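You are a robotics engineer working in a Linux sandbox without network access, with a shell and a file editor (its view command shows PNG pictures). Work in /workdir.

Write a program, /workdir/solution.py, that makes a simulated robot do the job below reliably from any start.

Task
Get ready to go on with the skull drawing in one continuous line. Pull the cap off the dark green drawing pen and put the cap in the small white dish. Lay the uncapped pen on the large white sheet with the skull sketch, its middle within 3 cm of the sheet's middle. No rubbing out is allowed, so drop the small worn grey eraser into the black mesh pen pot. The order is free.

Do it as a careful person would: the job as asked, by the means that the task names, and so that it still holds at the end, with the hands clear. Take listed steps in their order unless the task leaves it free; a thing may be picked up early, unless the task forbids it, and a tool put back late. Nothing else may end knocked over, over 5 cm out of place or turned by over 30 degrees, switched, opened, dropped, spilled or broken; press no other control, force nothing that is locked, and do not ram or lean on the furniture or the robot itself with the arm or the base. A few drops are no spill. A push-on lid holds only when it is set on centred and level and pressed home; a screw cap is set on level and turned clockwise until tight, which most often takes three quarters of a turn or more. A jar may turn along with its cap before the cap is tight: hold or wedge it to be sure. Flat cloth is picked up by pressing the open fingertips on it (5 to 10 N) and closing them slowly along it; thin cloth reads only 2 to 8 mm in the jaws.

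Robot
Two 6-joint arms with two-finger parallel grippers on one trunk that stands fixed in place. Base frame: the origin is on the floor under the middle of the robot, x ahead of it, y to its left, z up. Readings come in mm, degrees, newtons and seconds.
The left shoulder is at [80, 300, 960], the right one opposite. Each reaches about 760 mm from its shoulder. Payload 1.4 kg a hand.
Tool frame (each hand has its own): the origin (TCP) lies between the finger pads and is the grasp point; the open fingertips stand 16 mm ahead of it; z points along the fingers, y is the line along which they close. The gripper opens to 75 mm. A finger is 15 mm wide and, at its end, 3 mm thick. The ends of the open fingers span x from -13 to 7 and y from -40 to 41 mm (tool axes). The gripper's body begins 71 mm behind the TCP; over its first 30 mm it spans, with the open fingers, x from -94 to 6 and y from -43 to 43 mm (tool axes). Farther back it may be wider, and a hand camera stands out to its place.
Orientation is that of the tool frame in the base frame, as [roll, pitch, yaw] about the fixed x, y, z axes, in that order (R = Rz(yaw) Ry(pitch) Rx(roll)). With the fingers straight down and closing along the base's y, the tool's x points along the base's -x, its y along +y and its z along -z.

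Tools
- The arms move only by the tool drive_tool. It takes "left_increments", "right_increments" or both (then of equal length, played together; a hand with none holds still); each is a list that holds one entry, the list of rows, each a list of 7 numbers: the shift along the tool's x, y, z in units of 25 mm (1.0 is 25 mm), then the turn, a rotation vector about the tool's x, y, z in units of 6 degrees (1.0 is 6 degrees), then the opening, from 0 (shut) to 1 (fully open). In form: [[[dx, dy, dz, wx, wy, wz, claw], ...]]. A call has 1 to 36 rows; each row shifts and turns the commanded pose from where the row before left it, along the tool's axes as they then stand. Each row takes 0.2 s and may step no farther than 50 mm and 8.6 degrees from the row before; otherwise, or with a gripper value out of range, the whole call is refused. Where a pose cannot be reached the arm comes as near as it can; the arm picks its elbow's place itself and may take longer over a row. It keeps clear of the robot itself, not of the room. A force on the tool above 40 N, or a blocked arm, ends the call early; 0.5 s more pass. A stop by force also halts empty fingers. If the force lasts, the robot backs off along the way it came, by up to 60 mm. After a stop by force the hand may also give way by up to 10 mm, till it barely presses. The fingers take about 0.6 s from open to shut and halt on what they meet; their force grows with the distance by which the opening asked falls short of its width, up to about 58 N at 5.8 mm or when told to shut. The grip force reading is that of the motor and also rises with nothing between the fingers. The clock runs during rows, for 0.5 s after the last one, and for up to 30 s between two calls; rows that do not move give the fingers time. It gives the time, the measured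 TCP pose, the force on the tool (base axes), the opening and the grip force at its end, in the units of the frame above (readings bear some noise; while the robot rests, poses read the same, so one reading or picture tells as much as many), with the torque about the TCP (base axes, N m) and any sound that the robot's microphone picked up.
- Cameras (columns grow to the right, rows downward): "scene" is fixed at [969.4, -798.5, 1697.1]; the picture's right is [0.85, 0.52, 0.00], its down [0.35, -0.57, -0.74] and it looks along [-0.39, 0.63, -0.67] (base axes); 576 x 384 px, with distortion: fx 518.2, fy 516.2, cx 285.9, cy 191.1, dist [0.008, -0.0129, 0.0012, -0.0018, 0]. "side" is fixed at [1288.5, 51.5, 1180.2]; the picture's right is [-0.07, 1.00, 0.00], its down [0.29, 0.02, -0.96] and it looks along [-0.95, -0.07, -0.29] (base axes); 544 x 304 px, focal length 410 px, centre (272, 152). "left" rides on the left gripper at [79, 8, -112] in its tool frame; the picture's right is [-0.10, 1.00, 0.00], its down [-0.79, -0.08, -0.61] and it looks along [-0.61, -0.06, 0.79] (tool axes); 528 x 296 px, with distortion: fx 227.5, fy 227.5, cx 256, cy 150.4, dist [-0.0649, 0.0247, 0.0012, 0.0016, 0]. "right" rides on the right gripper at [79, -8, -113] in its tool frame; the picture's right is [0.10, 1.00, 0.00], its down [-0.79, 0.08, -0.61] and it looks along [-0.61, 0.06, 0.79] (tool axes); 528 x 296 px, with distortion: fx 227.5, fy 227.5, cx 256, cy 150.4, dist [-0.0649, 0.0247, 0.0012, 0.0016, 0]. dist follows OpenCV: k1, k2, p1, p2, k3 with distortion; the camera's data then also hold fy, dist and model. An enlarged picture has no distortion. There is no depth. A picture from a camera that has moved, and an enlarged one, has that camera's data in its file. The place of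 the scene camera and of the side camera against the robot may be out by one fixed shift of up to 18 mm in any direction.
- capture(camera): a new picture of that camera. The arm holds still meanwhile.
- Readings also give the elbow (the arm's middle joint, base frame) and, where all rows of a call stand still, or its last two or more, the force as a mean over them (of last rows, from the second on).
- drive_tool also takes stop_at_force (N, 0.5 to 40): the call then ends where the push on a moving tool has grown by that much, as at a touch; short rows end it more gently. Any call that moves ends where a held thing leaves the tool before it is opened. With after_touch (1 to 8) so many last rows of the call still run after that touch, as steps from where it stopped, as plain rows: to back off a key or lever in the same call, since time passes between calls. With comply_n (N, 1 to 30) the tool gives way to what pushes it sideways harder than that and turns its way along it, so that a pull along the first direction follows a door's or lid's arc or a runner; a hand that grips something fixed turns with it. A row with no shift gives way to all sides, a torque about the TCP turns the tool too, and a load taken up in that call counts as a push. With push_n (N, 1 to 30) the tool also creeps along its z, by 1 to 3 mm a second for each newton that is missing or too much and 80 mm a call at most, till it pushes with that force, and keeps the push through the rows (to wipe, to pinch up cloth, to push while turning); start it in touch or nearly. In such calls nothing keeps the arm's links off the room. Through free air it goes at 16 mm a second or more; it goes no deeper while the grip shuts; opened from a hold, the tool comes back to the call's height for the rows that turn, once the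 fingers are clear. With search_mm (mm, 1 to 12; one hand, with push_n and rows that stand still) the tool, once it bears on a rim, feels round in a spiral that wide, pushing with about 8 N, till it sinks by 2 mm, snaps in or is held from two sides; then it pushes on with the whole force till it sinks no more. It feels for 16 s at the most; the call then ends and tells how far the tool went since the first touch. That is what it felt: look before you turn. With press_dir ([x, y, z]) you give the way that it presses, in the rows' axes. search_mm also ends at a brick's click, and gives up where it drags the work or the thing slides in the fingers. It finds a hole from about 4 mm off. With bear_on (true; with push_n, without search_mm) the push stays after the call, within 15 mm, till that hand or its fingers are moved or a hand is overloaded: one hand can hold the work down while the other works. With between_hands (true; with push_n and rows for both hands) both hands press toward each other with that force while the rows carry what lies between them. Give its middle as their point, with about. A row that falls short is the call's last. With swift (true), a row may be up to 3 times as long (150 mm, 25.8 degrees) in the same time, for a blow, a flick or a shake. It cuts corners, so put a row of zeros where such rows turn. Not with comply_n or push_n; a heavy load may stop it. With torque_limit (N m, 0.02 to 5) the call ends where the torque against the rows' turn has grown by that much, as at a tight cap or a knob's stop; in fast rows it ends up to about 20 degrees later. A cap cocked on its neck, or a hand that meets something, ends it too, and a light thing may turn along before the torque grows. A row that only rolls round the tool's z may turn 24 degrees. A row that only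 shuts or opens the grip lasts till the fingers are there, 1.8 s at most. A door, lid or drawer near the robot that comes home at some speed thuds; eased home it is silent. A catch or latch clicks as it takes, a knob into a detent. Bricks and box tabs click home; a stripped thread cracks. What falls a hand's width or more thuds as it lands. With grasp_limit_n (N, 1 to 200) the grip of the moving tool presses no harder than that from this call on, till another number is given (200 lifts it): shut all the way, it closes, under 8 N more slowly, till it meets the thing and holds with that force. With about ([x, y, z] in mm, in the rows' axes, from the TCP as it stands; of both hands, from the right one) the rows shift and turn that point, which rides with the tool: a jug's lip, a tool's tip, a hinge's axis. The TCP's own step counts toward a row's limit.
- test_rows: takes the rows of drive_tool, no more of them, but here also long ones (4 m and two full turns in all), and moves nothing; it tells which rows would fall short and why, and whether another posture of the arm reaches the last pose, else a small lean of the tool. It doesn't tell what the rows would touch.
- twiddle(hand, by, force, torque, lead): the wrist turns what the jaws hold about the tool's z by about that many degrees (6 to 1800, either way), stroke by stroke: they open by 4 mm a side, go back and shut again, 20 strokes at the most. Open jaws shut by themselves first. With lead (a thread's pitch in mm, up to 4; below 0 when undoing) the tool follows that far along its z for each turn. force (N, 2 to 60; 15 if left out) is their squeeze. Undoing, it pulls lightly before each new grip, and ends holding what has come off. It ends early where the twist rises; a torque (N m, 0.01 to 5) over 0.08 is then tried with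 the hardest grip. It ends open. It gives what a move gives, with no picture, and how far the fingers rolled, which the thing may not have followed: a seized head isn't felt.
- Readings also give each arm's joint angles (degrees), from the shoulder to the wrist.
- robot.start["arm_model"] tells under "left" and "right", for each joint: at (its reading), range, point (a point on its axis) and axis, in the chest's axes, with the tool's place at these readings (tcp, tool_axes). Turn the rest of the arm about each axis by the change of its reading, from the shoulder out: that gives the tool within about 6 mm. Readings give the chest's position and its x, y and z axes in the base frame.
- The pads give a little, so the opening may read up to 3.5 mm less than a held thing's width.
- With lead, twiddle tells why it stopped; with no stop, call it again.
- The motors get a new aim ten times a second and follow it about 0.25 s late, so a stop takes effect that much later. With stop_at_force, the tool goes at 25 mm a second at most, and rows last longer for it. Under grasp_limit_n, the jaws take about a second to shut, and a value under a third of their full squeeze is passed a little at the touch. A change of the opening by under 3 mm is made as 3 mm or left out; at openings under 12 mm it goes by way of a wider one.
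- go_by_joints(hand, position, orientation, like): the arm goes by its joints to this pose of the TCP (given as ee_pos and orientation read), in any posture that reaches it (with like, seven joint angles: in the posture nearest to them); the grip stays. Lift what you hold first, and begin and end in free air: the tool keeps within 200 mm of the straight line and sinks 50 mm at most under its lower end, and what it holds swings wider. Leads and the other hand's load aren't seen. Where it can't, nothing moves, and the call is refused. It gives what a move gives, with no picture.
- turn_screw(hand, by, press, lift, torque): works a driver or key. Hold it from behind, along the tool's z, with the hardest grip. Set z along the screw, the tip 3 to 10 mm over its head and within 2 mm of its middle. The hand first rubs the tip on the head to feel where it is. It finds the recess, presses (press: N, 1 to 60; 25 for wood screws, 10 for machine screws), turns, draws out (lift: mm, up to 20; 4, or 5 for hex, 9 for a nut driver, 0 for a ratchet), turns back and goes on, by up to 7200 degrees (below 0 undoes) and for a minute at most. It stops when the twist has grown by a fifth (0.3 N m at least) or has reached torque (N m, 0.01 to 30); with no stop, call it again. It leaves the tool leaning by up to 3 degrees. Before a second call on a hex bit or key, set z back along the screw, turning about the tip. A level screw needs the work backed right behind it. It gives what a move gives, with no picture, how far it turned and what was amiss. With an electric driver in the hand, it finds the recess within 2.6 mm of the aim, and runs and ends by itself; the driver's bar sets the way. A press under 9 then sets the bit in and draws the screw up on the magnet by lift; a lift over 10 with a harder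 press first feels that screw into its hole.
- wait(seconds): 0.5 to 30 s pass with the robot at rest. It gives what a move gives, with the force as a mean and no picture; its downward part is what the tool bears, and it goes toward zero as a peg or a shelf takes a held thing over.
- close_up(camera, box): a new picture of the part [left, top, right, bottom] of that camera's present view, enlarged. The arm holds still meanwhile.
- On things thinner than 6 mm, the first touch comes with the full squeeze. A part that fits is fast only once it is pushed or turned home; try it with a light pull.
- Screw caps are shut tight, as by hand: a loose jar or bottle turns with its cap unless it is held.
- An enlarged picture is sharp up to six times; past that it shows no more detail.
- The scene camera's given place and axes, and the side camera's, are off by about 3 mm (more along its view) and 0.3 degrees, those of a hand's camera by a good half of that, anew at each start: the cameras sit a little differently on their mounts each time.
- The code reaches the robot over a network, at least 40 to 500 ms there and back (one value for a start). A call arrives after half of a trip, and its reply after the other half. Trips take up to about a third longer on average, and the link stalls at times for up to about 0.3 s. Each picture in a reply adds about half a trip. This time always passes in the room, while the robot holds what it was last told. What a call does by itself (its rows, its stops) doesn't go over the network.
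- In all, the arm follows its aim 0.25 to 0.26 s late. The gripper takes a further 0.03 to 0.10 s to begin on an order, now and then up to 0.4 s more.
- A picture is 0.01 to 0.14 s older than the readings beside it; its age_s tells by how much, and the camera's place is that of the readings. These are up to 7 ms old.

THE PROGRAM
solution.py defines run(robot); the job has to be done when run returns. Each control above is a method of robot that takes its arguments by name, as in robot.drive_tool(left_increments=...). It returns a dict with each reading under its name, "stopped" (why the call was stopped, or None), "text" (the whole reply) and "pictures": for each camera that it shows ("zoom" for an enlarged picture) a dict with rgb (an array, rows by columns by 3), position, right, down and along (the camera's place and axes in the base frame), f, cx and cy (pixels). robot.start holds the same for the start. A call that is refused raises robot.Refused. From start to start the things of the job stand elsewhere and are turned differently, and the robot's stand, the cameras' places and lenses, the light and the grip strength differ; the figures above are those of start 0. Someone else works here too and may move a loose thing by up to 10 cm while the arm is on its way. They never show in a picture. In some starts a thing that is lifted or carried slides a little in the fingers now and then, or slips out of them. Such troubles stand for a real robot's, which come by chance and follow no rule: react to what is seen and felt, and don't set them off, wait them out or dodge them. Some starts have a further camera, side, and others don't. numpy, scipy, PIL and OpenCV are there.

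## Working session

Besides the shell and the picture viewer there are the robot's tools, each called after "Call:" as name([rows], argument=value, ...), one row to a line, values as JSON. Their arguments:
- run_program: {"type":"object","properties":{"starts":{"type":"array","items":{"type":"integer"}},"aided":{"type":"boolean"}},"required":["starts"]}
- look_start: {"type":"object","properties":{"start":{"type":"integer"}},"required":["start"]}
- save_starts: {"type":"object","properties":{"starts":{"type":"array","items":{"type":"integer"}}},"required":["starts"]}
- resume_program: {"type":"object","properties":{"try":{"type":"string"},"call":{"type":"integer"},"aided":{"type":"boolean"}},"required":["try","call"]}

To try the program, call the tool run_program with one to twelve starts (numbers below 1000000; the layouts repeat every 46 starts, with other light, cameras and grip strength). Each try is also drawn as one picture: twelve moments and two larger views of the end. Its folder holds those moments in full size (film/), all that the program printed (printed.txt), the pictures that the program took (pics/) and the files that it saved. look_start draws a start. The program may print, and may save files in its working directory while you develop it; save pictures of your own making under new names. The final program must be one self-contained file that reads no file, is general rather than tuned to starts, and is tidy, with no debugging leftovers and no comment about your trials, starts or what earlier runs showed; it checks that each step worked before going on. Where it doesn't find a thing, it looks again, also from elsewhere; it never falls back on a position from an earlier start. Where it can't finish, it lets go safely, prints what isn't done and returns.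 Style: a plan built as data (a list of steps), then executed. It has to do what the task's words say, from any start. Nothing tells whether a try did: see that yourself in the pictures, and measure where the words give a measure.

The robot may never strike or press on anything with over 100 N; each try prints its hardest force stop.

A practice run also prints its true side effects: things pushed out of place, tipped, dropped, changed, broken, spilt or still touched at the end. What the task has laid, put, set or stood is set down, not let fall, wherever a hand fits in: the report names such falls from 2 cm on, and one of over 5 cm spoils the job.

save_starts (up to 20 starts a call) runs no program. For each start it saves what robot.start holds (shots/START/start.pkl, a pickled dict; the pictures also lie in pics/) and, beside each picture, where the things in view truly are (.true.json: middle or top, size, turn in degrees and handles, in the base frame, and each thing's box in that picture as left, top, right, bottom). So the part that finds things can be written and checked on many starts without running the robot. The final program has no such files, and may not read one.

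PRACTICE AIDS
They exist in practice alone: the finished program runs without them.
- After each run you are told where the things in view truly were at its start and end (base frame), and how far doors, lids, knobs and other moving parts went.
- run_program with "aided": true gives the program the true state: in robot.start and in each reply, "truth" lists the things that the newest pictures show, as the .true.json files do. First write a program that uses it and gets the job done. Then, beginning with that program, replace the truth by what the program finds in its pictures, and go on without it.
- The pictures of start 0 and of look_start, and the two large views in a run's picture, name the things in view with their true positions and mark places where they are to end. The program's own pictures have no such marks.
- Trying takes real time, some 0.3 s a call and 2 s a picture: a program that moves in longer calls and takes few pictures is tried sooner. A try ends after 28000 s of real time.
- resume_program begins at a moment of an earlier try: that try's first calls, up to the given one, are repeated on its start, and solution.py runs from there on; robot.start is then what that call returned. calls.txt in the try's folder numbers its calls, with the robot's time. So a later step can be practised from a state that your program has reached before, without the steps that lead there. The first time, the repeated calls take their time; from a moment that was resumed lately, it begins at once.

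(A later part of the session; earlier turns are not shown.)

Call:
run_program(starts=[20,21,22,23,24,25,26,27,28,29,30,31])

```text
start 20: the program ran to its end; ended at 128 s after 118 calls; force stops 0; side effects: none; picture: runs/029_start20/film.png
truly, at the start (base frame, mm): drawing pen middle [411.0, 12.0, 756.0], turned 133.0 degrees; mixing dish middle [330.0, 72.0, 765.0], turned -164.0 degrees; drawing sheet middle [639.0, 209.0, 750.0], its own corners [[390.0, 250.0, 750.0], [679.0, -42.0, 758.0], [890.0, 169.0, 754.0], [593.0, 465.0, 754.0]], 100% lying open; worn eraser middle [427.0, -119.0, 754.0], turned -2.0 degrees; pen pot middle [713.0, -186.0, 799.0], turned -151.0 degrees; blank sheet middle [441.0, 527.0, 750.0], its own corners [[262.0, 500.0, 750.0], [407.0, 349.0, 753.0], [620.0, 555.0, 757.0], [475.0, 706.0, 750.0]], 100% lying open; brown wrapping paper middle [297.0, 514.0, 752.0], its own corners [[133.0, 507.0, 750.0], [330.0, 389.0, 752.0], [475.0, 516.0, 753.0], [217.0, 689.0, 756.0]], 100% lying open; buff packing paper middle [318.0, 542.0, 752.0], its own corners [[117.0, 575.0, 756.0], [341.0, 357.0, 760.0], [509.0, 515.0, 761.0], [286.0, 745.0, 756.0]], 100% lying open; pen cap middle [367.0, -27.0, 756.0], turned 133.0 degrees; white pastel pencil middle [640.0, 547.0, 754.0], turned -52.0 degrees; model skull middle [782.0, 496.0, 826.0], turned -5.0 degrees
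truly, at the end (base frame, mm): drawing pen middle [631.0, 218.0, 756.0], turned -132.0 degrees; mixing dish middle [330.0, 73.0, 765.0], turned -165.0 degrees; drawing sheet middle [634.0, 205.0, 750.0], its own corners [[385.0, 243.0, 750.0], [677.0, -45.0, 758.0], [886.0, 167.0, 754.0], [586.0, 461.0, 754.0]], 100% lying open; worn eraser middle [719.0, -206.0, 758.0], turned 74.0 degrees; pen pot middle [714.0, -186.0, 799.0], turned -151.0 degrees; brown wrapping paper middle [297.0, 514.0, 752.0], its own corners [[133.0, 507.0, 750.0], [330.0, 389.0, 752.0], [475.0, 516.0, 753.0], [217.0, 689.0, 756.0]], 100% lying open; buff packing paper middle [318.0, 542.0, 752.0], its own corners [[117.0, 575.0, 756.0], [341.0, 357.0, 760.0], [509.0, 515.0, 761.0], [286.0, 745.0, 756.0]], 100% lying open; blank sheet middle [441.0, 527.0, 750.0], its own corners [[262.0, 500.0, 750.0], [407.0, 349.0, 753.0], [620.0, 555.0, 757.0], [475.0, 706.0, 750.0]], 100% lying open; turntable plate middle [594.0, 764.0, 788.0], turned to -0.0 degrees (shut 0.0, open 360.0)
truly, parts that move: turntable plate turns from 0 (shut) to 360 (open) degrees: -0 at the start, -0 to -0 on the way, -0 at the end
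The job is done.

start 21: the program ran to its end; ended at 127 s after 117 calls; force stops 0; side effects: none; picture: runs/029_start21/film.png
truly, at the start (base frame, mm): drawing pen middle [376.0, 48.0, 756.0], turned 133.0 degrees; mixing dish middle [288.0, 135.0, 765.0], turned 112.0 degrees; drawing sheet middle [603.0, 245.0, 750.0], its own corners [[354.0, 285.0, 750.0], [643.0, -7.0, 758.0], [854.0, 204.0, 754.0], [557.0, 501.0, 754.0]], 100% lying open; worn eraser middle [435.0, -8.0, 754.0], turned 23.0 degrees; pen pot middle [549.0, -18.0, 799.0], turned -79.0 degrees; blank sheet middle [406.0, 563.0, 750.0], its own corners [[226.0, 535.0, 750.0], [372.0, 384.0, 753.0], [585.0, 591.0, 757.0], [440.0, 741.0, 750.0]], 100% lying open; brown wrapping paper middle [262.0, 550.0, 752.0], its own corners [[98.0, 543.0, 750.0], [294.0, 424.0, 752.0], [439.0, 551.0, 753.0], [181.0, 724.0, 756.0]], 100% lying open; buff packing paper middle [283.0, 578.0, 752.0], its own corners [[81.0, 611.0, 756.0], [306.0, 392.0, 760.0], [474.0, 550.0, 761.0], [251.0, 780.0, 756.0]], 100% lying open; pen cap middle [332.0, 9.0, 756.0], turned 133.0 degrees; white pastel pencil middle [605.0, 582.0, 754.0], turned -52.0 degrees; ink bottle cap middle [809.0, 341.0, 803.0], turned -25.0 degrees; model skull middle [747.0, 531.0, 826.0], turned -5.0 degrees; ink bottle middle [809.0, 341.0, 778.0], turned -25.0 degrees
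truly, at the end (base frame, mm): drawing pen middle [603.0, 237.0, 756.0], turned -147.0 degrees; mixing dish middle [288.0, 135.0, 765.0], turned 112.0 degrees; drawing sheet middle [609.0, 248.0, 750.0], its own corners [[361.0, 290.0, 750.0], [647.0, -4.0, 758.0], [860.0, 205.0, 754.0], [565.0, 504.0, 754.0]], 100% lying open; worn eraser middle [572.0, -18.0, 758.0], turned -168.0 degrees; pen pot middle [549.0, -18.0, 799.0], turned -79.0 degrees; brown wrapping paper middle [262.0, 550.0, 752.0], its own corners [[98.0, 543.0, 750.0], [294.0, 424.0, 752.0], [439.0, 551.0, 753.0], [181.0, 724.0, 756.0]], 100% lying open; buff packing paper middle [283.0, 578.0, 752.0], its own corners [[81.0, 611.0, 756.0], [306.0, 392.0, 760.0], [474.0, 550.0, 761.0], [251.0, 780.0, 756.0]], 100% lying open; blank sheet middle [406.0, 563.0, 750.0], its own corners [[226.0, 535.0, 750.0], [372.0, 384.0, 753.0], [585.0, 591.0, 757.0], [440.0, 741.0, 750.0]], 100% lying open; white pastel pencil middle [605.0, 582.0, 754.0], turned -52.0 degrees; pen cap middle [287.0, 136.0, 763.0], turned -179.0 degrees; turntable plate middle [559.0, 799.0, 788.0], turned to -0.0 degrees (shut 0.0, open 360.0)
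truly, parts that move: turntable plate turns from 0 (shut) to 360 (open) degrees: -0 at the start, -0 to -0 on the way, -0 at the end
The job is done.

start 22: the program ran to its end; ended at 233 s after 139 calls; force stops 0; side effects: none; picture: runs/029_start22/film.png
truly, at the start (base frame, mm): drawing pen middle [482.0, 12.0, 756.0], turned 133.0 degrees; mixing dish middle [337.0, 221.0, 765.0], turned -117.0 degrees; drawing sheet middle [709.0, 209.0, 750.0], its own corners [[461.0, 250.0, 750.0], [749.0, -42.0, 758.0], [961.0, 169.0, 754.0], [663.0, 465.0, 754.0]], 100% lying open; worn eraser middle [567.0, -253.0, 754.0], turned 108.0 degrees; pen pot middle [679.0, -105.0, 799.0], turned 133.0 degrees; brown wrapping paper middle [368.0, 514.0, 752.0], its own corners [[204.0, 507.0, 750.0], [401.0, 389.0, 752.0], [545.0, 516.0, 753.0], [287.0, 689.0, 756.0]], 100% lying open; buff packing paper middle [389.0, 542.0, 752.0], its own corners [[187.0, 575.0, 756.0], [412.0, 357.0, 760.0], [580.0, 515.0, 761.0], [357.0, 745.0, 756.0]], 100% lying open; blank sheet middle [512.0, 527.0, 750.0], its own corners [[332.0, 500.0, 750.0], [478.0, 349.0, 753.0], [691.0, 555.0, 757.0], [546.0, 706.0, 750.0]], 100% lying open; pen cap middle [438.0, -27.0, 756.0], turned 133.0 degrees; white pastel pencil middle [711.0, 547.0, 754.0], turned -52.0 degrees
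truly, at the end (base frame, mm): drawing pen middle [715.0, 205.0, 756.0], turned 80.0 degrees; mixing dish middle [337.0, 222.0, 765.0], turned -117.0 degrees; drawing sheet middle [712.0, 215.0, 750.0], its own corners [[463.0, 255.0, 750.0], [752.0, -37.0, 758.0], [963.0, 174.0, 754.0], [666.0, 470.0, 754.0]], 100% lying open; worn eraser middle [703.0, -109.0, 764.0], turned 69.0 degrees; pen pot middle [679.0, -105.0, 799.0], turned 133.0 degrees; brown wrapping paper middle [368.0, 514.0, 752.0], its own corners [[204.0, 507.0, 750.0], [401.0, 389.0, 752.0], [545.0, 516.0, 753.0], [287.0, 689.0, 756.0]], 100% lying open; buff packing paper middle [389.0, 542.0, 752.0], its own corners [[187.0, 575.0, 756.0], [412.0, 357.0, 760.0], [580.0, 515.0, 761.0], [357.0, 745.0, 756.0]], 100% lying open; blank sheet middle [512.0, 527.0, 750.0], its own corners [[332.0, 500.0, 750.0], [478.0, 349.0, 753.0], [691.0, 555.0, 757.0], [546.0, 706.0, 750.0]], 100% lying open; pen cap middle [339.0, 226.0, 763.0], turned 179.0 degrees
The job is done.

start 23: the program ran to its end; ended at 223 s after 185 calls; force stops 0; side effects: none; picture: runs/029_start23/film.png
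truly, at the start (base frame, mm): drawing pen middle [447.0, -23.0, 756.0], turned 133.0 degrees; mixing dish middle [275.0, 168.0, 765.0], turned -150.0 degrees; drawing sheet middle [674.0, 174.0, 750.0], its own corners [[425.0, 215.0, 750.0], [714.0, -77.0, 758.0], [925.0, 133.0, 754.0], [628.0, 430.0, 754.0]], 100% lying open; worn eraser middle [471.0, -216.0, 754.0], turned 79.0 degrees; pen pot middle [619.0, -101.0, 799.0], turned 18.0 degrees; brown wrapping paper middle [333.0, 479.0, 752.0], its own corners [[169.0, 472.0, 750.0], [365.0, 353.0, 752.0], [510.0, 480.0, 753.0], [252.0, 654.0, 756.0]], 100% lying open; blank sheet middle [477.0, 492.0, 750.0], its own corners [[297.0, 464.0, 750.0], [443.0, 313.0, 753.0], [656.0, 520.0, 757.0], [510.0, 671.0, 750.0]], 100% lying open; buff packing paper middle [354.0, 507.0, 752.0], its own corners [[152.0, 540.0, 756.0], [377.0, 322.0, 760.0], [545.0, 480.0, 761.0], [321.0, 709.0, 756.0]], 100% lying open; pen cap middle [402.0, -62.0, 756.0], turned 133.0 degrees; white pastel pencil middle [675.0, 512.0, 754.0], turned -52.0 degrees
truly, at the end (base frame, mm): drawing pen middle [673.0, 169.0, 756.0], turned -101.0 degrees; mixing dish middle [275.0, 168.0, 765.0], turned -150.0 degrees; drawing sheet middle [675.0, 167.0, 750.0], its own corners [[425.0, 204.0, 750.0], [718.0, -84.0, 758.0], [926.0, 130.0, 754.0], [625.0, 422.0, 754.0]], 100% lying open; worn eraser middle [628.0, -103.0, 758.0], turned 110.0 degrees; pen pot middle [619.0, -101.0, 799.0], turned 18.0 degrees; brown wrapping paper middle [333.0, 479.0, 752.0], its own corners [[169.0, 472.0, 750.0], [365.0, 353.0, 752.0], [510.0, 480.0, 753.0], [252.0, 654.0, 756.0]], 100% lying open; buff packing paper middle [354.0, 507.0, 752.0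], its own corners [[152.0, 540.0, 756.0], [377.0, 322.0, 760.0], [545.0, 480.0, 761.0], [321.0, 709.0, 756.0]], 100% lying open; blank sheet middle [477.0, 492.0, 750.0], its own corners [[297.0, 464.0, 750.0], [443.0, 313.0, 753.0], [656.0, 520.0, 757.0], [510.0, 671.0, 750.0]], 100% lying open; pen cap middle [278.0, 171.0, 763.0], turned 180.0 degrees; white pastel pencil middle [675.0, 512.0, 754.0], turned -52.0 degrees; turntable plate middle [629.0, 728.0, 788.0], turned to -0.0 degrees (shut 0.0, open 360.0)
truly, parts that move: turntable plate turns from 0 (shut) to 360 (open) degrees: -0 at the start, -0 to -0 on the way, -0 at the end
The job is done.

start 24: the program ran to its end; ended at 134 s after 124 calls; force stops 0; side effects: none; picture: runs/029_start24/film.png
truly, at the start (base frame, mm): drawing pen middle [411.0, 12.0, 756.0], turned 133.0 degrees; mixing dish middle [315.0, 42.0, 765.0], turned -145.0 degrees; drawing sheet middle [639.0, 209.0, 750.0], its own corners [[390.0, 250.0, 750.0], [679.0, -42.0, 758.0], [890.0, 169.0, 754.0], [593.0, 465.0, 754.0]], 100% lying open; worn eraser middle [500.0, -18.0, 754.0], turned 174.0 degrees; pen pot middle [639.0, -229.0, 799.0], turned -62.0 degrees; blank sheet middle [441.0, 527.0, 750.0], its own corners [[262.0, 500.0, 750.0], [407.0, 349.0, 753.0], [620.0, 555.0, 757.0], [475.0, 706.0, 750.0]], 100% lying open; brown wrapping paper middle [297.0, 514.0, 752.0], its own corners [[133.0, 507.0, 750.0], [330.0, 389.0, 752.0], [475.0, 516.0, 753.0], [217.0, 689.0, 756.0]], 100% lying open; buff packing paper middle [318.0, 542.0, 752.0], its own corners [[117.0, 575.0, 756.0], [341.0, 357.0, 760.0], [509.0, 515.0, 761.0], [286.0, 745.0, 756.0]], 100% lying open; pen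 cap middle [367.0, -27.0, 756.0], turned 133.0 degrees; white pastel pencil middle [640.0, 547.0, 754.0], turned -52.0 degrees; model skull middle [782.0, 496.0, 826.0], turned -5.0 degrees
truly, at the end (base frame, mm): drawing pen middle [642.0, 204.0, 756.0], turned -130.0 degrees; mixing dish middle [316.0, 44.0, 765.0], turned -145.0 degrees; drawing sheet middle [634.0, 206.0, 750.0], its own corners [[385.0, 244.0, 750.0], [676.0, -45.0, 758.0], [886.0, 167.0, 754.0], [586.0, 461.0, 754.0]], 100% lying open; worn eraser middle [654.0, -217.0, 758.0], turned 170.0 degrees; pen pot middle [639.0, -229.0, 799.0], turned -62.0 degrees; brown wrapping paper middle [297.0, 514.0, 752.0], its own corners [[133.0, 507.0, 750.0], [330.0, 389.0, 752.0], [475.0, 516.0, 753.0], [217.0, 689.0, 756.0]], 100% lying open; buff packing paper middle [318.0, 542.0, 752.0], its own corners [[117.0, 575.0, 756.0], [341.0, 357.0, 760.0], [509.0, 515.0, 761.0], [286.0, 745.0, 756.0]], 100% lying open; blank sheet middle [441.0, 527.0, 750.0], its own corners [[262.0, 500.0, 750.0], [407.0, 349.0, 753.0], [620.0, 555.0, 757.0], [475.0, 706.0, 750.0]], 100% lying open; white pastel pencil middle [640.0, 547.0, 754.0], turned -52.0 degrees; turntable plate middle [594.0, 764.0, 788.0], turned to -0.0 degrees (shut 0.0, open 360.0); model turntable middle [594.0, 764.0, 765.0], turned -45.0 degrees
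truly, parts that move: turntable plate turns from 0 (shut) to 360 (open) degrees: -0 at the start, -0 to -0 on the way, -0 at the end
The job is done.

start 25: the program ran to its end; ended at 288 s after 190 calls; force stops 0; side effects: none; picture: runs/029_start25/film.png
truly, at the start (base frame, mm): drawing pen middle [376.0, 48.0, 756.0], turned 133.0 degrees; mixing dish middle [332.0, 153.0, 765.0], turned -165.0 degrees; drawing sheet middle [603.0, 245.0, 750.0], its own corners [[354.0, 285.0, 750.0], [643.0, -7.0, 758.0], [854.0, 204.0, 754.0], [557.0, 501.0, 754.0]], 100% lying open; worn eraser middle [525.0, -115.0, 754.0], turned -28.0 degrees; pen pot middle [496.0, 33.0, 799.0], turned 109.0 degrees; blank sheet middle [406.0, 563.0, 750.0], its own corners [[226.0, 535.0, 750.0], [372.0, 384.0, 753.0], [585.0, 591.0, 757.0], [440.0, 741.0, 750.0]], 100% lying open; brown wrapping paper middle [262.0, 550.0, 752.0], its own corners [[98.0, 543.0, 750.0], [294.0, 424.0, 752.0], [439.0, 551.0, 753.0], [181.0, 724.0, 756.0]], 100% lying open; pen cap middle [332.0, 9.0, 756.0], turned 133.0 degrees; buff packing paper middle [283.0, 578.0, 752.0], its own corners [[81.0, 611.0, 756.0], [306.0, 392.0, 760.0], [474.0, 550.0, 761.0], [251.0, 780.0, 756.0]], 100% lying open; white pastel pencil middle [605.0, 582.0, 754.0], turned -52.0 degrees; ink bottle cap middle [809.0, 341.0, 803.0], turned -25.0 degrees; ink bottle middle [809.0, 341.0, 778.0], turned -25.0 degrees; model skull middle [747.0, 531.0, 826.0], turned -5.0 degrees
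truly, at the end (base frame, mm): drawing pen middle [602.0, 247.0, 756.0], turned -149.0 degrees; mixing dish middle [332.0, 154.0, 765.0], turned -165.0 degrees; drawing sheet middle [603.0, 244.0, 750.0], its own corners [[355.0, 285.0, 750.0], [644.0, -7.0, 758.0], [855.0, 204.0, 754.0], [557.0, 500.0, 754.0]], 100% lying open; worn eraser middle [483.0, 26.0, 764.0], turned -40.0 degrees; pen pot middle [496.0, 33.0, 799.0], turned 109.0 degrees; brown wrapping paper middle [262.0, 550.0, 752.0], its own corners [[98.0, 543.0, 750.0], [294.0, 424.0, 752.0], [439.0, 551.0, 753.0], [181.0, 724.0, 756.0]], 100% lying open; buff packing paper middle [283.0, 578.0, 752.0], its own corners [[81.0, 611.0, 756.0], [306.0, 392.0, 760.0], [474.0, 550.0, 761.0], [251.0, 780.0, 756.0]], 100% lying open; blank sheet middle [406.0, 563.0, 750.0], its own corners [[226.0, 535.0, 750.0], [372.0, 384.0, 753.0], [585.0, 591.0, 757.0], [440.0, 741.0, 750.0]], 100% lying open; pen cap middle [335.0, 156.0, 763.0], turned 159.0 degrees; white pastel pencil middle [605.0, 582.0, 754.0], turned -52.0 degrees; turntable plate middle [559.0, 799.0, 788.0], turned to -0.0 degrees (shut 0.0, open 360.0)
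truly, parts that move: turntable plate turns from 0 (shut) to 360 (open) degrees: -0 at the start, -0 to -0 on the way, -0 at the end
The job is done.

start 26: the program ran to its end; ended at 210 s after 183 calls; force stops 0; side effects: none; picture: runs/029_start26/film.png
truly, at the start (base frame, mm): drawing pen middle [411.0, 83.0, 756.0], turned 133.0 degrees; mixing dish middle [279.0, 273.0, 765.0], turned -37.0 degrees; drawing sheet middle [639.0, 280.0, 750.0], its own corners [[390.0, 321.0, 750.0], [679.0, 29.0, 758.0], [890.0, 239.0, 754.0], [593.0, 536.0, 754.0]], 100% lying open; worn eraser middle [509.0, -22.0, 754.0], turned -87.0 degrees; pen pot middle [602.0, -47.0, 799.0], turned -141.0 degrees; pen cap middle [367.0, 44.0, 756.0], turned 133.0 degrees; blank sheet middle [441.0, 598.0, 750.0], its own corners [[262.0, 570.0, 750.0], [407.0, 419.0, 753.0], [620.0, 626.0, 757.0], [475.0, 777.0, 750.0]], 100% lying open; brown wrapping paper middle [297.0, 585.0, 752.0], its own corners [[133.0, 578.0, 750.0], [330.0, 459.0, 752.0], [475.0, 586.0, 753.0], [217.0, 760.0, 756.0]], 100% lying open; buff packing paper middle [318.0, 613.0, 752.0], its own corners [[117.0, 646.0, 756.0], [341.0, 428.0, 760.0], [509.0, 586.0, 761.0], [286.0, 815.0, 756.0]], 100% lying open; white pastel pencil middle [640.0, 618.0, 754.0], turned -52.0 degrees
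truly, at the end (base frame, mm): drawing pen middle [627.0, 283.0, 756.0], turned -127.0 degrees; mixing dish middle [279.0, 273.0, 765.0], turned -37.0 degrees; drawing sheet middle [637.0, 281.0, 750.0], its own corners [[388.0, 321.0, 750.0], [677.0, 30.0, 758.0], [888.0, 241.0, 754.0], [590.0, 537.0, 754.0]], 100% lying open; worn eraser middle [625.0, -41.0, 764.0], turned -144.0 degrees; pen pot middle [602.0, -47.0, 799.0], turned -141.0 degrees; brown wrapping paper middle [297.0, 585.0, 752.0], its own corners [[133.0, 578.0, 750.0], [330.0, 459.0, 752.0], [475.0, 586.0, 753.0], [217.0, 760.0, 756.0]], 100% lying open; buff packing paper middle [318.0, 613.0, 752.0], its own corners [[117.0, 646.0, 756.0], [341.0, 428.0, 760.0], [509.0, 586.0, 761.0], [286.0, 815.0, 756.0]], 100% lying open; blank sheet middle [441.0, 598.0, 750.0], its own corners [[262.0, 570.0, 750.0], [407.0, 419.0, 753.0], [620.0, 626.0, 757.0], [475.0, 777.0, 750.0]], 100% lying open; pen cap middle [285.0, 274.0, 763.0], turned 180.0 degrees; white pastel pencil middle [640.0, 618.0, 754.0], turned -52.0 degrees
The job is done.

start 27: the program ran to its end; ended at 177 s after 123 calls; force stops 0; side effects: none; picture: runs/029_start27/film.png
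truly, at the start (base frame, mm): drawing pen middle [411.0, 83.0, 756.0], turned 133.0 degrees; mixing dish middle [354.0, 185.0, 765.0], turned 144.0 degrees; drawing sheet middle [639.0, 280.0, 750.0], its own corners [[390.0, 321.0, 750.0], [679.0, 29.0, 758.0], [890.0, 239.0, 754.0], [593.0, 536.0, 754.0]], 100% lying open; worn eraser middle [447.0, -43.0, 754.0], turned 111.0 degrees; pen pot middle [548.0, -32.0, 799.0], turned -150.0 degrees; pen cap middle [367.0, 44.0, 756.0], turned 133.0 degrees; blank sheet middle [441.0, 598.0, 750.0], its own corners [[262.0, 570.0, 750.0], [407.0, 419.0, 753.0], [620.0, 626.0, 757.0], [475.0, 777.0, 750.0]], 100% lying open; brown wrapping paper middle [297.0, 585.0, 752.0], its own corners [[133.0, 578.0, 750.0], [330.0, 459.0, 752.0], [475.0, 586.0, 753.0], [217.0, 760.0, 756.0]], 100% lying open; buff packing paper middle [318.0, 613.0, 752.0], its own corners [[117.0, 646.0, 756.0], [341.0, 428.0, 760.0], [509.0, 586.0, 761.0], [286.0, 815.0, 756.0]], 100% lying open; white pastel pencil middle [640.0, 618.0, 754.0], turned -52.0 degrees
truly, at the end (base frame, mm): drawing pen middle [632.0, 279.0, 756.0], turned -118.0 degrees; mixing dish middle [354.0, 184.0, 765.0], turned 144.0 degrees; drawing sheet middle [639.0, 284.0, 750.0], its own corners [[390.0, 326.0, 750.0], [678.0, 33.0, 758.0], [890.0, 243.0, 754.0], [594.0, 541.0, 754.0]], 100% lying open; worn eraser middle [553.0, -29.0, 758.0], turned 120.0 degrees; pen pot middle [548.0, -32.0, 799.0], turned -150.0 degrees; brown wrapping paper middle [297.0, 585.0, 752.0], its own corners [[133.0, 578.0, 750.0], [330.0, 459.0, 752.0], [475.0, 586.0, 753.0], [217.0, 760.0, 756.0]], 100% lying open; buff packing paper middle [318.0, 613.0, 752.0], its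 own corners [[117.0, 646.0, 756.0], [341.0, 428.0, 760.0], [509.0, 586.0, 761.0], [286.0, 815.0, 756.0]], 100% lying open; blank sheet middle [441.0, 598.0, 750.0], its own corners [[262.0, 570.0, 750.0], [407.0, 419.0, 753.0], [620.0, 626.0, 757.0], [475.0, 777.0, 750.0]], 100% lying open; pen cap middle [355.0, 187.0, 763.0], turned 179.0 degrees; white pastel pencil middle [640.0, 618.0, 754.0], turned -52.0 degrees
The job is done.

start 28: the program ran to its end; ended at 132 s after 116 calls; force stops 0; side effects: none; picture: runs/029_start28/film.png
truly, at the start (base frame, mm): drawing pen middle [447.0, -23.0, 756.0], turned 133.0 degrees; mixing dish middle [340.0, 127.0, 765.0], turned 52.0 degrees; drawing sheet middle [674.0, 174.0, 750.0], its own corners [[425.0, 215.0, 750.0], [714.0, -77.0, 758.0], [925.0, 133.0, 754.0], [628.0, 430.0, 754.0]], 100% lying open; worn eraser middle [511.0, -216.0, 754.0], turned 96.0 degrees; pen pot middle [687.0, -175.0, 799.0], turned 10.0 degrees; brown wrapping paper middle [333.0, 479.0, 752.0], its own corners [[169.0, 472.0, 750.0], [365.0, 353.0, 752.0], [510.0, 480.0, 753.0], [252.0, 654.0, 756.0]], 100% lying open; blank sheet middle [477.0, 492.0, 750.0], its own corners [[297.0, 464.0, 750.0], [443.0, 313.0, 753.0], [656.0, 520.0, 757.0], [510.0, 671.0, 750.0]], 100% lying open; buff packing paper middle [354.0, 507.0, 752.0], its own corners [[152.0, 540.0, 756.0], [377.0, 322.0, 760.0], [545.0, 480.0, 761.0], [321.0, 709.0, 756.0]], 100% lying open; pen cap middle [402.0, -62.0, 756.0], turned 133.0 degrees; white pastel pencil middle [675.0, 512.0, 754.0], turned -52.0 degrees
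truly, at the end (base frame, mm): drawing pen middle [663.0, 180.0, 756.0], turned -120.0 degrees; mixing dish middle [340.0, 126.0, 765.0], turned 51.0 degrees; drawing sheet middle [670.0, 171.0, 750.0], its own corners [[421.0, 208.0, 750.0], [713.0, -79.0, 758.0], [922.0, 134.0, 754.0], [620.0, 427.0, 754.0]], 100% lying open; worn eraser middle [699.0, -168.0, 758.0], turned 112.0 degrees; pen pot middle [687.0, -175.0, 799.0], turned 10.0 degrees; brown wrapping paper middle [333.0, 479.0, 752.0], its own corners [[169.0, 472.0, 750.0], [365.0, 353.0, 752.0], [510.0, 480.0, 753.0], [252.0, 654.0, 756.0]], 100% lying open; buff packing paper middle [354.0, 507.0, 752.0], its own corners [[152.0, 540.0, 756.0], [377.0, 322.0, 760.0], [545.0, 480.0, 761.0], [321.0, 709.0, 756.0]], 100% lying open; blank sheet middle [477.0, 492.0, 750.0], its own corners [[297.0, 464.0, 750.0], [443.0, 313.0, 753.0], [656.0, 520.0, 757.0], [510.0, 671.0, 750.0]], 100% lying open; pen cap middle [343.0, 127.0, 763.0], turned -179.0 degrees; white pastel pencil middle [675.0, 512.0, 754.0], turned -52.0 degrees; turntable plate middle [629.0, 728.0, 788.0], turned to -0.0 degrees (shut 0.0, open 360.0); model turntable middle [629.0, 728.0, 765.0], turned -45.0 degrees
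truly, parts that move: turntable plate turns from 0 (shut) to 360 (open) degrees: -0 at the start, -0 to -0 on the way, -0 at the end
The job is done.

start 29: the program ran to its end; ended at 176 s after 151 calls; force stops 0; side effects: none; picture: runs/029_start29/film.png
truly, at the start (base frame, mm): drawing pen middle [411.0, 12.0, 756.0], turned 133.0 degrees; mixing dish middle [281.0, 140.0, 765.0], turned -21.0 degrees; drawing sheet middle [639.0, 209.0, 750.0], its own corners [[390.0, 250.0, 750.0], [679.0, -42.0, 758.0], [890.0, 169.0, 754.0], [593.0, 465.0, 754.0]], 100% lying open; worn eraser middle [534.0, -192.0, 754.0], turned 87.0 degrees; pen pot middle [694.0, -210.0, 799.0], turned -49.0 degrees; blank sheet middle [441.0, 527.0, 750.0], its own corners [[262.0, 500.0, 750.0], [407.0, 349.0, 753.0], [620.0, 555.0, 757.0], [475.0, 706.0, 750.0]], 100% lying open; brown wrapping paper middle [297.0, 514.0, 752.0], its own corners [[133.0, 507.0, 750.0], [330.0, 389.0, 752.0], [475.0, 516.0, 753.0], [217.0, 689.0, 756.0]], 100% lying open; buff packing paper middle [318.0, 542.0, 752.0], its own corners [[117.0, 575.0, 756.0], [341.0, 357.0, 760.0], [509.0, 515.0, 761.0], [286.0, 745.0, 756.0]], 100% lying open; pen cap middle [367.0, -27.0, 756.0], turned 133.0 degrees; white pastel pencil middle [640.0, 547.0, 754.0], turned -52.0 degrees; model skull middle [782.0, 496.0, 826.0], turned -5.0 degrees
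truly, at the end (base frame, mm): drawing pen middle [635.0, 204.0, 756.0], turned -142.0 degrees; mixing dish middle [281.0, 140.0, 765.0], turned -21.0 degrees; drawing sheet middle [641.0, 212.0, 750.0], its own corners [[392.0, 253.0, 750.0], [681.0, -39.0, 758.0], [892.0, 172.0, 754.0], [595.0, 468.0, 754.0]], 100% lying open; worn eraser middle [705.0, -208.0, 758.0], turned 84.0 degrees; pen pot middle [694.0, -210.0, 799.0], turned -49.0 degrees; brown wrapping paper middle [297.0, 514.0, 752.0], its own corners [[133.0, 507.0, 750.0], [330.0, 389.0, 752.0], [475.0, 516.0, 753.0], [217.0, 689.0, 756.0]], 100% lying open; buff packing paper middle [318.0, 542.0, 752.0], its own corners [[117.0, 575.0, 756.0], [341.0, 357.0, 760.0], [509.0, 515.0, 761.0], [286.0, 745.0, 756.0]], 100% lying open; blank sheet middle [441.0, 527.0, 750.0], its own corners [[262.0, 500.0, 750.0], [407.0, 349.0, 753.0], [620.0, 555.0, 757.0], [475.0, 706.0, 750.0]], 100% lying open; white pastel pencil middle [640.0, 547.0, 754.0], turned -52.0 degrees; pen cap middle [287.0, 142.0, 763.0], turned 179.0 degrees; turntable plate middle [594.0, 764.0, 788.0], turned to -0.0 degrees (shut 0.0, open 360.0); model turntable middle [594.0, 764.0, 765.0], turned -45.0 degrees
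truly, parts that move: turntable plate turns from 0 (shut) to 360 (open) degrees: -0 at the start, -0 to -0 on the way, -0 at the end
The job is done.

start 30: the program ran to its end; ended at 184 s after 122 calls; force stops 0; side effects: none; picture: runs/029_start30/film.png
truly, at the start (base frame, mm): drawing pen middle [447.0, -23.0, 756.0], turned 133.0 degrees; mixing dish middle [331.0, 93.0, 765.0], turned -93.0 degrees; drawing sheet middle [674.0, 174.0, 750.0], its own corners [[425.0, 215.0, 750.0], [714.0, -77.0, 758.0], [925.0, 133.0, 754.0], [628.0, 430.0, 754.0]], 100% lying open; worn eraser middle [572.0, -225.0, 754.0], turned 129.0 degrees; pen pot middle [531.0, -135.0, 799.0], turned 17.0 degrees; brown wrapping paper middle [333.0, 479.0, 752.0], its own corners [[169.0, 472.0, 750.0], [365.0, 353.0, 752.0], [510.0, 480.0, 753.0], [252.0, 654.0, 756.0]], 100% lying open; blank sheet middle [477.0, 492.0, 750.0], its own corners [[297.0, 464.0, 750.0], [443.0, 313.0, 753.0], [656.0, 520.0, 757.0], [510.0, 671.0, 750.0]], 100% lying open; buff packing paper middle [354.0, 507.0, 752.0], its own corners [[152.0, 540.0, 756.0], [377.0, 322.0, 760.0], [545.0, 480.0, 761.0], [321.0, 709.0, 756.0]], 100% lying open; pen cap middle [402.0, -62.0, 756.0], turned 133.0 degrees; white pastel pencil middle [675.0, 512.0, 754.0], turned -52.0 degrees
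truly, at the end (base frame, mm): drawing pen middle [665.0, 170.0, 756.0], turned -111.0 degrees; mixing dish middle [331.0, 93.0, 765.0], turned -93.0 degrees; drawing sheet middle [673.0, 180.0, 750.0], its own corners [[425.0, 223.0, 750.0], [711.0, -72.0, 758.0], [924.0, 137.0, 754.0], [630.0, 437.0, 754.0]], 100% lying open; worn eraser middle [533.0, -129.0, 758.0], turned 117.0 degrees; pen pot middle [531.0, -135.0, 799.0], turned 17.0 degrees; brown wrapping paper middle [333.0, 479.0, 752.0], its own corners [[169.0, 472.0, 750.0], [365.0, 353.0, 752.0], [510.0, 480.0, 753.0], [252.0, 654.0, 756.0]], 100% lying open; buff packing paper middle [354.0, 507.0, 752.0], its own corners [[152.0, 540.0, 756.0], [377.0, 322.0, 760.0], [545.0, 480.0, 761.0], [321.0, 709.0, 756.0]], 100% lying open; blank sheet middle [477.0, 492.0, 750.0], its own corners [[297.0, 464.0, 750.0], [443.0, 313.0, 753.0], [656.0, 520.0, 757.0], [510.0, 671.0, 750.0]], 100% lying open; white pastel pencil middle [675.0, 512.0, 754.0], turned -52.0 degrees; pen cap middle [335.0, 94.0, 763.0], turned 178.0 degrees; turntable plate middle [629.0, 728.0, 788.0], turned to -0.0 degrees (shut 0.0, open 360.0)
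truly, parts that move: turntable plate turns from 0 (shut) to 360 (open) degrees: -0 at the start, -0 to -0 on the way, -0 at the end
The job is done.

start 31: the program ran to its end; ended at 133 s after 123 calls; force stops 0; side effects: none; picture: runs/029_start31/film.png
truly, at the start (base frame, mm): drawing pen middle [447.0, -23.0, 756.0], turned 133.0 degrees; mixing dish middle [241.0, 136.0, 765.0], turned -4.0 degrees; drawing sheet middle [674.0, 174.0, 750.0], its own corners [[425.0, 215.0, 750.0], [714.0, -77.0, 758.0], [925.0, 133.0, 754.0], [628.0, 430.0, 754.0]], 100% lying open; worn eraser middle [520.0, -108.0, 754.0], turned 123.0 degrees; pen pot middle [717.0, -194.0, 799.0], turned -22.0 degrees; brown wrapping paper middle [333.0, 479.0, 752.0], its own corners [[169.0, 472.0, 750.0], [365.0, 353.0, 752.0], [510.0, 480.0, 753.0], [252.0, 654.0, 756.0]], 100% lying open; blank sheet middle [477.0, 492.0, 750.0], its own corners [[297.0, 464.0, 750.0], [443.0, 313.0, 753.0], [656.0, 520.0, 757.0], [510.0, 671.0, 750.0]], 100% lying open; buff packing paper middle [354.0, 507.0, 752.0], its own corners [[152.0, 540.0, 756.0], [377.0, 322.0, 760.0], [545.0, 480.0, 761.0], [321.0, 709.0, 756.0]], 100% lying open; pen cap middle [402.0, -62.0, 756.0], turned 133.0 degrees; white pastel pencil middle [675.0, 512.0, 754.0], turned -52.0 degrees
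truly, at the end (base frame, mm): drawing pen middle [667.0, 182.0, 756.0], turned -99.0 degrees; mixing dish middle [241.0, 136.0, 765.0], turned -3.0 degrees; drawing sheet middle [671.0, 169.0, 750.0], its own corners [[422.0, 207.0, 750.0], [714.0, -82.0, 758.0], [922.0, 131.0, 754.0], [622.0, 425.0, 754.0]], 100% lying open; worn eraser middle [716.0, -215.0, 762.0], turned -173.0 degrees; pen pot middle [717.0, -194.0, 799.0], turned -22.0 degrees; brown wrapping paper middle [333.0, 479.0, 752.0], its own corners [[169.0, 472.0, 750.0], [365.0, 353.0, 752.0], [510.0, 480.0, 753.0], [252.0, 654.0, 756.0]], 100% lying open; buff packing paper middle [354.0, 507.0, 752.0], its own corners [[152.0, 540.0, 756.0], [377.0, 322.0, 760.0], [545.0, 480.0, 761.0], [321.0, 709.0, 756.0]], 100% lying open; blank sheet middle [477.0, 492.0, 750.0], its own corners [[297.0, 464.0, 750.0], [443.0, 313.0, 753.0], [656.0, 520.0, 757.0], [510.0, 671.0, 750.0]], 100% lying open; pen cap middle [242.0, 137.0, 765.0], turned 101.0 degrees; white pastel pencil middle [675.0, 512.0, 754.0], turned -52.0 degrees; turntable plate middle [629.0, 728.0, 788.0], turned to -0.0 degrees (shut 0.0, open 360.0)
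truly, parts that move: turntable plate turns from 0 (shut) to 360 (open) degrees: -0 at the start, -0 to -0 on the way, -0 at the end
The job is done.
```

```bash
cd /workdir; md5sum solution.py; ls runs | tail -20; ls runs/029_start20 runs/029_start20/film; ls runs/029_start20/pics | tail -12
```

```text
01dfffb471aa0a704e837471132b94c4  solution.py
028_start103
028_start104
028_start140
028_start144
028_start145
028_start147
028_start148
028_start59
029_start20
029_start21
029_start22
029_start23
029_start24
029_start25
029_start26
029_start27
029_start28
029_start29
029_start30
029_start31
runs/029_start20:
calls.txt
film
film.png
pics
printed.txt
solution.py

runs/029_start20/film:
00_0s.png
01_13s.png
02_31s.png
03_43s.png
04_49s.png
05_61s.png
06_80s.png
07_98s.png
08_109s.png
09_115s.png
10_127s.png
11_128s.png
127_scene.json
127_scene.png
128_zoom.json
128_zoom.png
129_scene.json
129_scene.png
130_zoom.json
130_zoom.png
131_scene.json
131_scene.png
132_zoom.json
132_zoom.png
```

View /workdir/runs/029_start20/film.png

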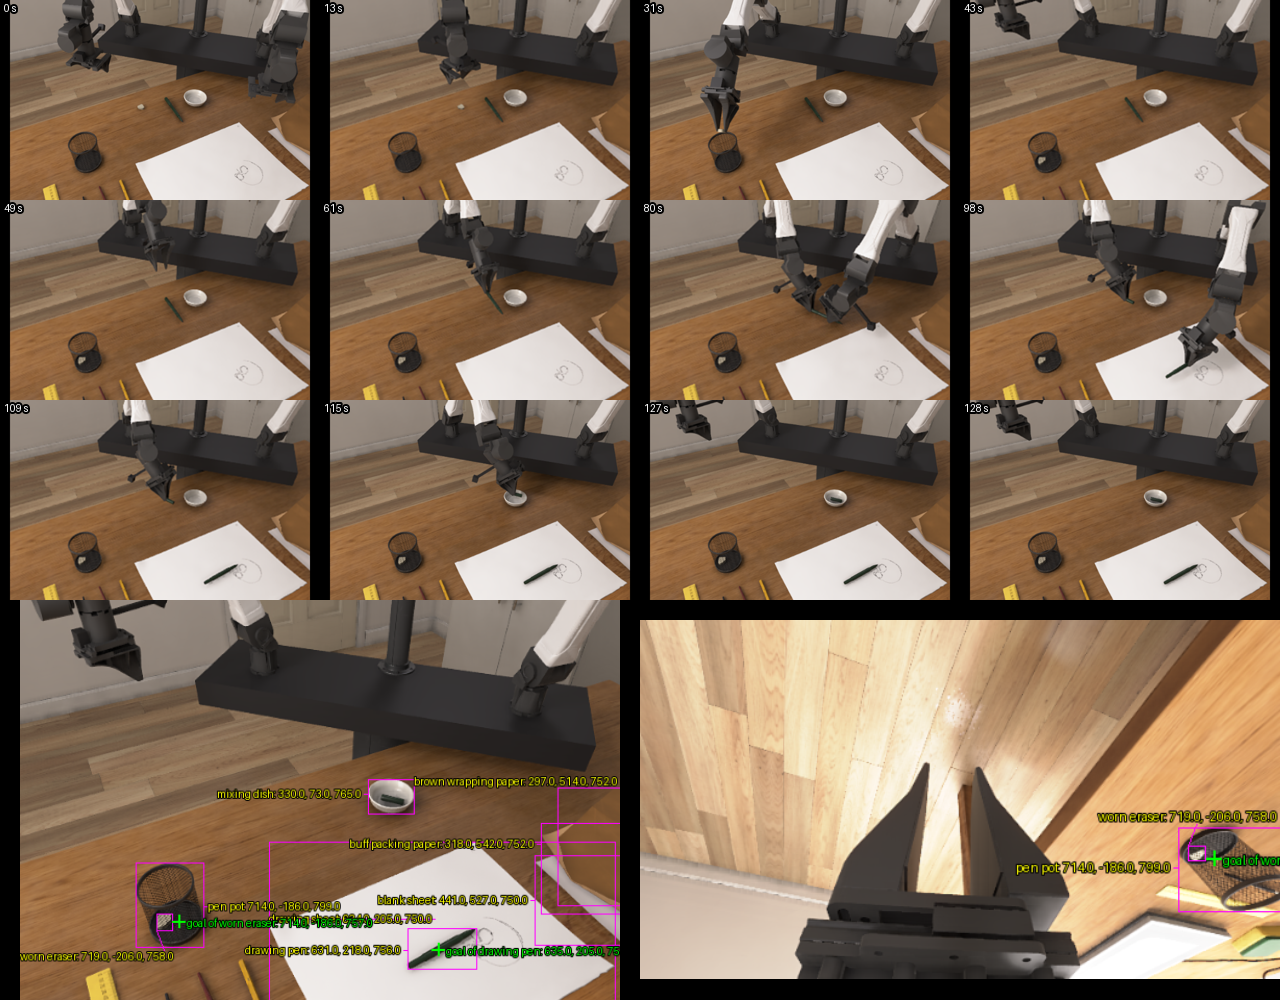

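View /workdir/runs/029_start24/film.png

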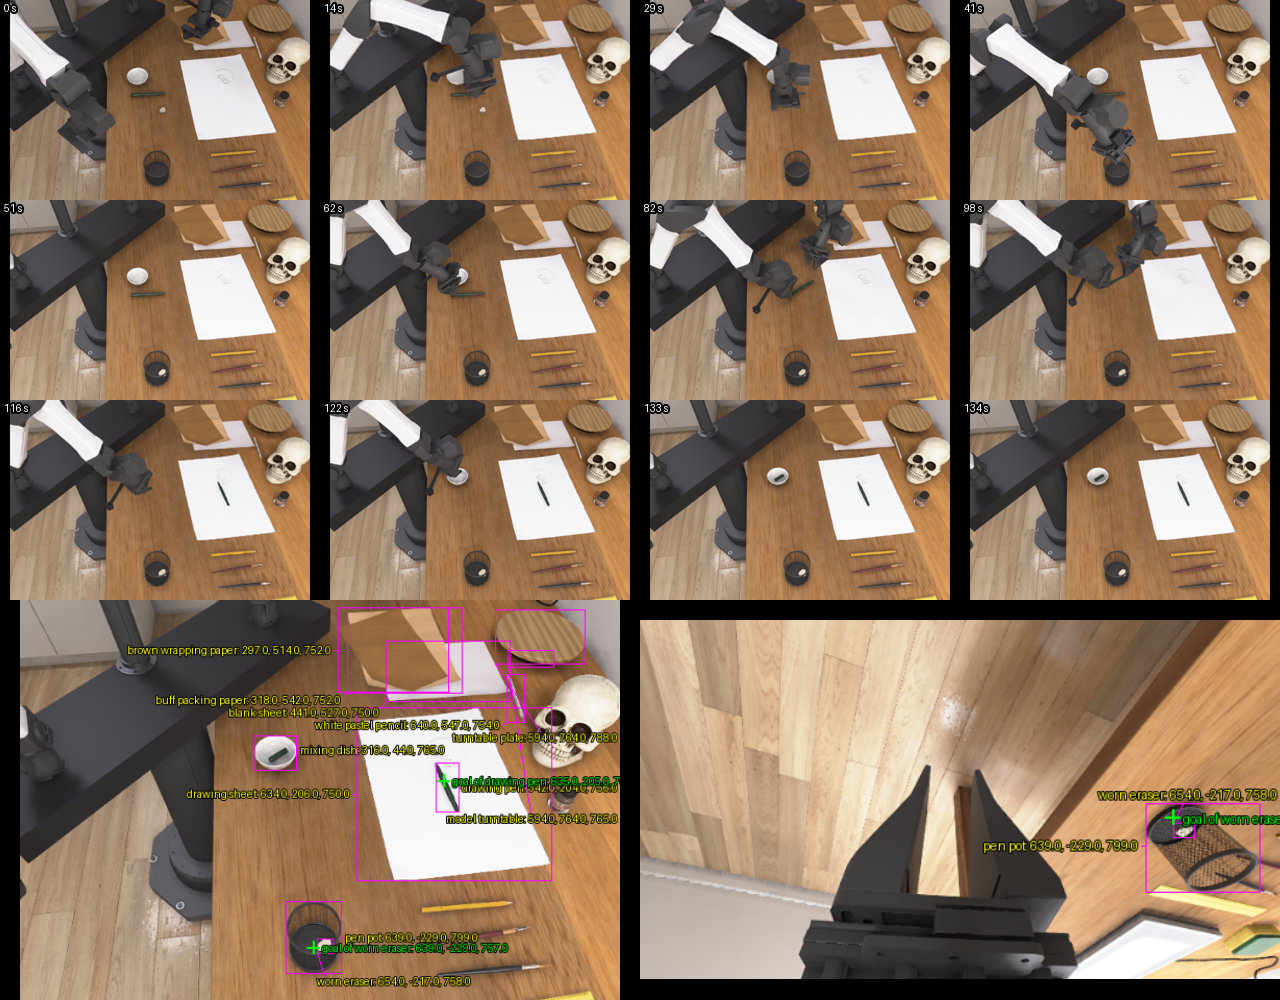

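```bash
cd /workdir; for s in 22 23 25 26 29; do echo == $s; cat runs/029_start$s/printed.txt | head -20; done; head -c 1500 runs/029_start23/calls.txt
```

```text
== 22
The job is done.
== 23
The job is done.
== 25
The job is done.
== 26
The job is done.
== 29
The job is done.
1 2.1 s drive_tool
2 4.2 s drive_tool
3 4.3 s capture
4 4.5 s close_up
5 4.8 s close_up
6 5.0 s close_up
7 5.2 s close_up
8 6.5 s close_up
9 6.8 s close_up
10 7.2 s close_up
11 7.5 s close_up
12 9.0 s capture
13 9.3 s close_up
14 10.8 s drive_tool
15 13.7 s drive_tool
16 13.9 s capture
17 14.6 s capture
18 16.9 s drive_tool
19 17.0 s capture
20 17.7 s capture
21 21.0 s drive_tool
22 21.1 s capture
23 21.5 s close_up
24 22.9 s drive_tool
25 25.9 s drive_tool
26 26.1 s capture
27 26.8 s capture
28 29.3 s drive_tool
29 29.5 s capture
30 31.3 s drive_tool
31 31.5 s capture
32 32.9 s drive_tool
33 34.0 s drive_tool
34 34.8 s drive_tool
35 37.5 s drive_tool
36 38.9 s drive_tool
37 43.3 s drive_tool
38 43.4 s capture
39 43.7 s capture
40 45.0 s drive_tool
41 45.2 s capture
42 45.5 s capture
43 46.8 s drive_tool
44 47.8 s drive_tool
45 47.9 s capture
46 48.9 s drive_tool
47 50.4 s drive_tool
48 52.0 s drive_tool
49 56.5 s drive_tool
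50 56.6 s capture
51 56.9 s close_up
52 57.1 s capture
53 57.4 s close_up
54 58.6 s drive_tool
55 61.9 s drive_tool
56 62.1 s capture
57 62.9 s capture
58 65.6 s drive_tool
59 65.7 s capture
60 67.7 s drive_tool
61 67.8 s capture
62 69.3 s drive_tool
63 70.4 s drive_tool
64 71.2 s drive_tool
65 72.8 s drive_tool
66 74.3 s drive_tool
67 76.4 s drive_tool
68 76.5 s capture
69 78.4 s drive_tool
70 79.3 s drive_tool
71 80.1 s drive_tool
72 81.2 s drive_tool
73 82.2 s drive_tool
74 83.2 s drive_tool
75 88.3 s drive_tool
76 88.5 s capture
77 89.4 s capture
78 9
```

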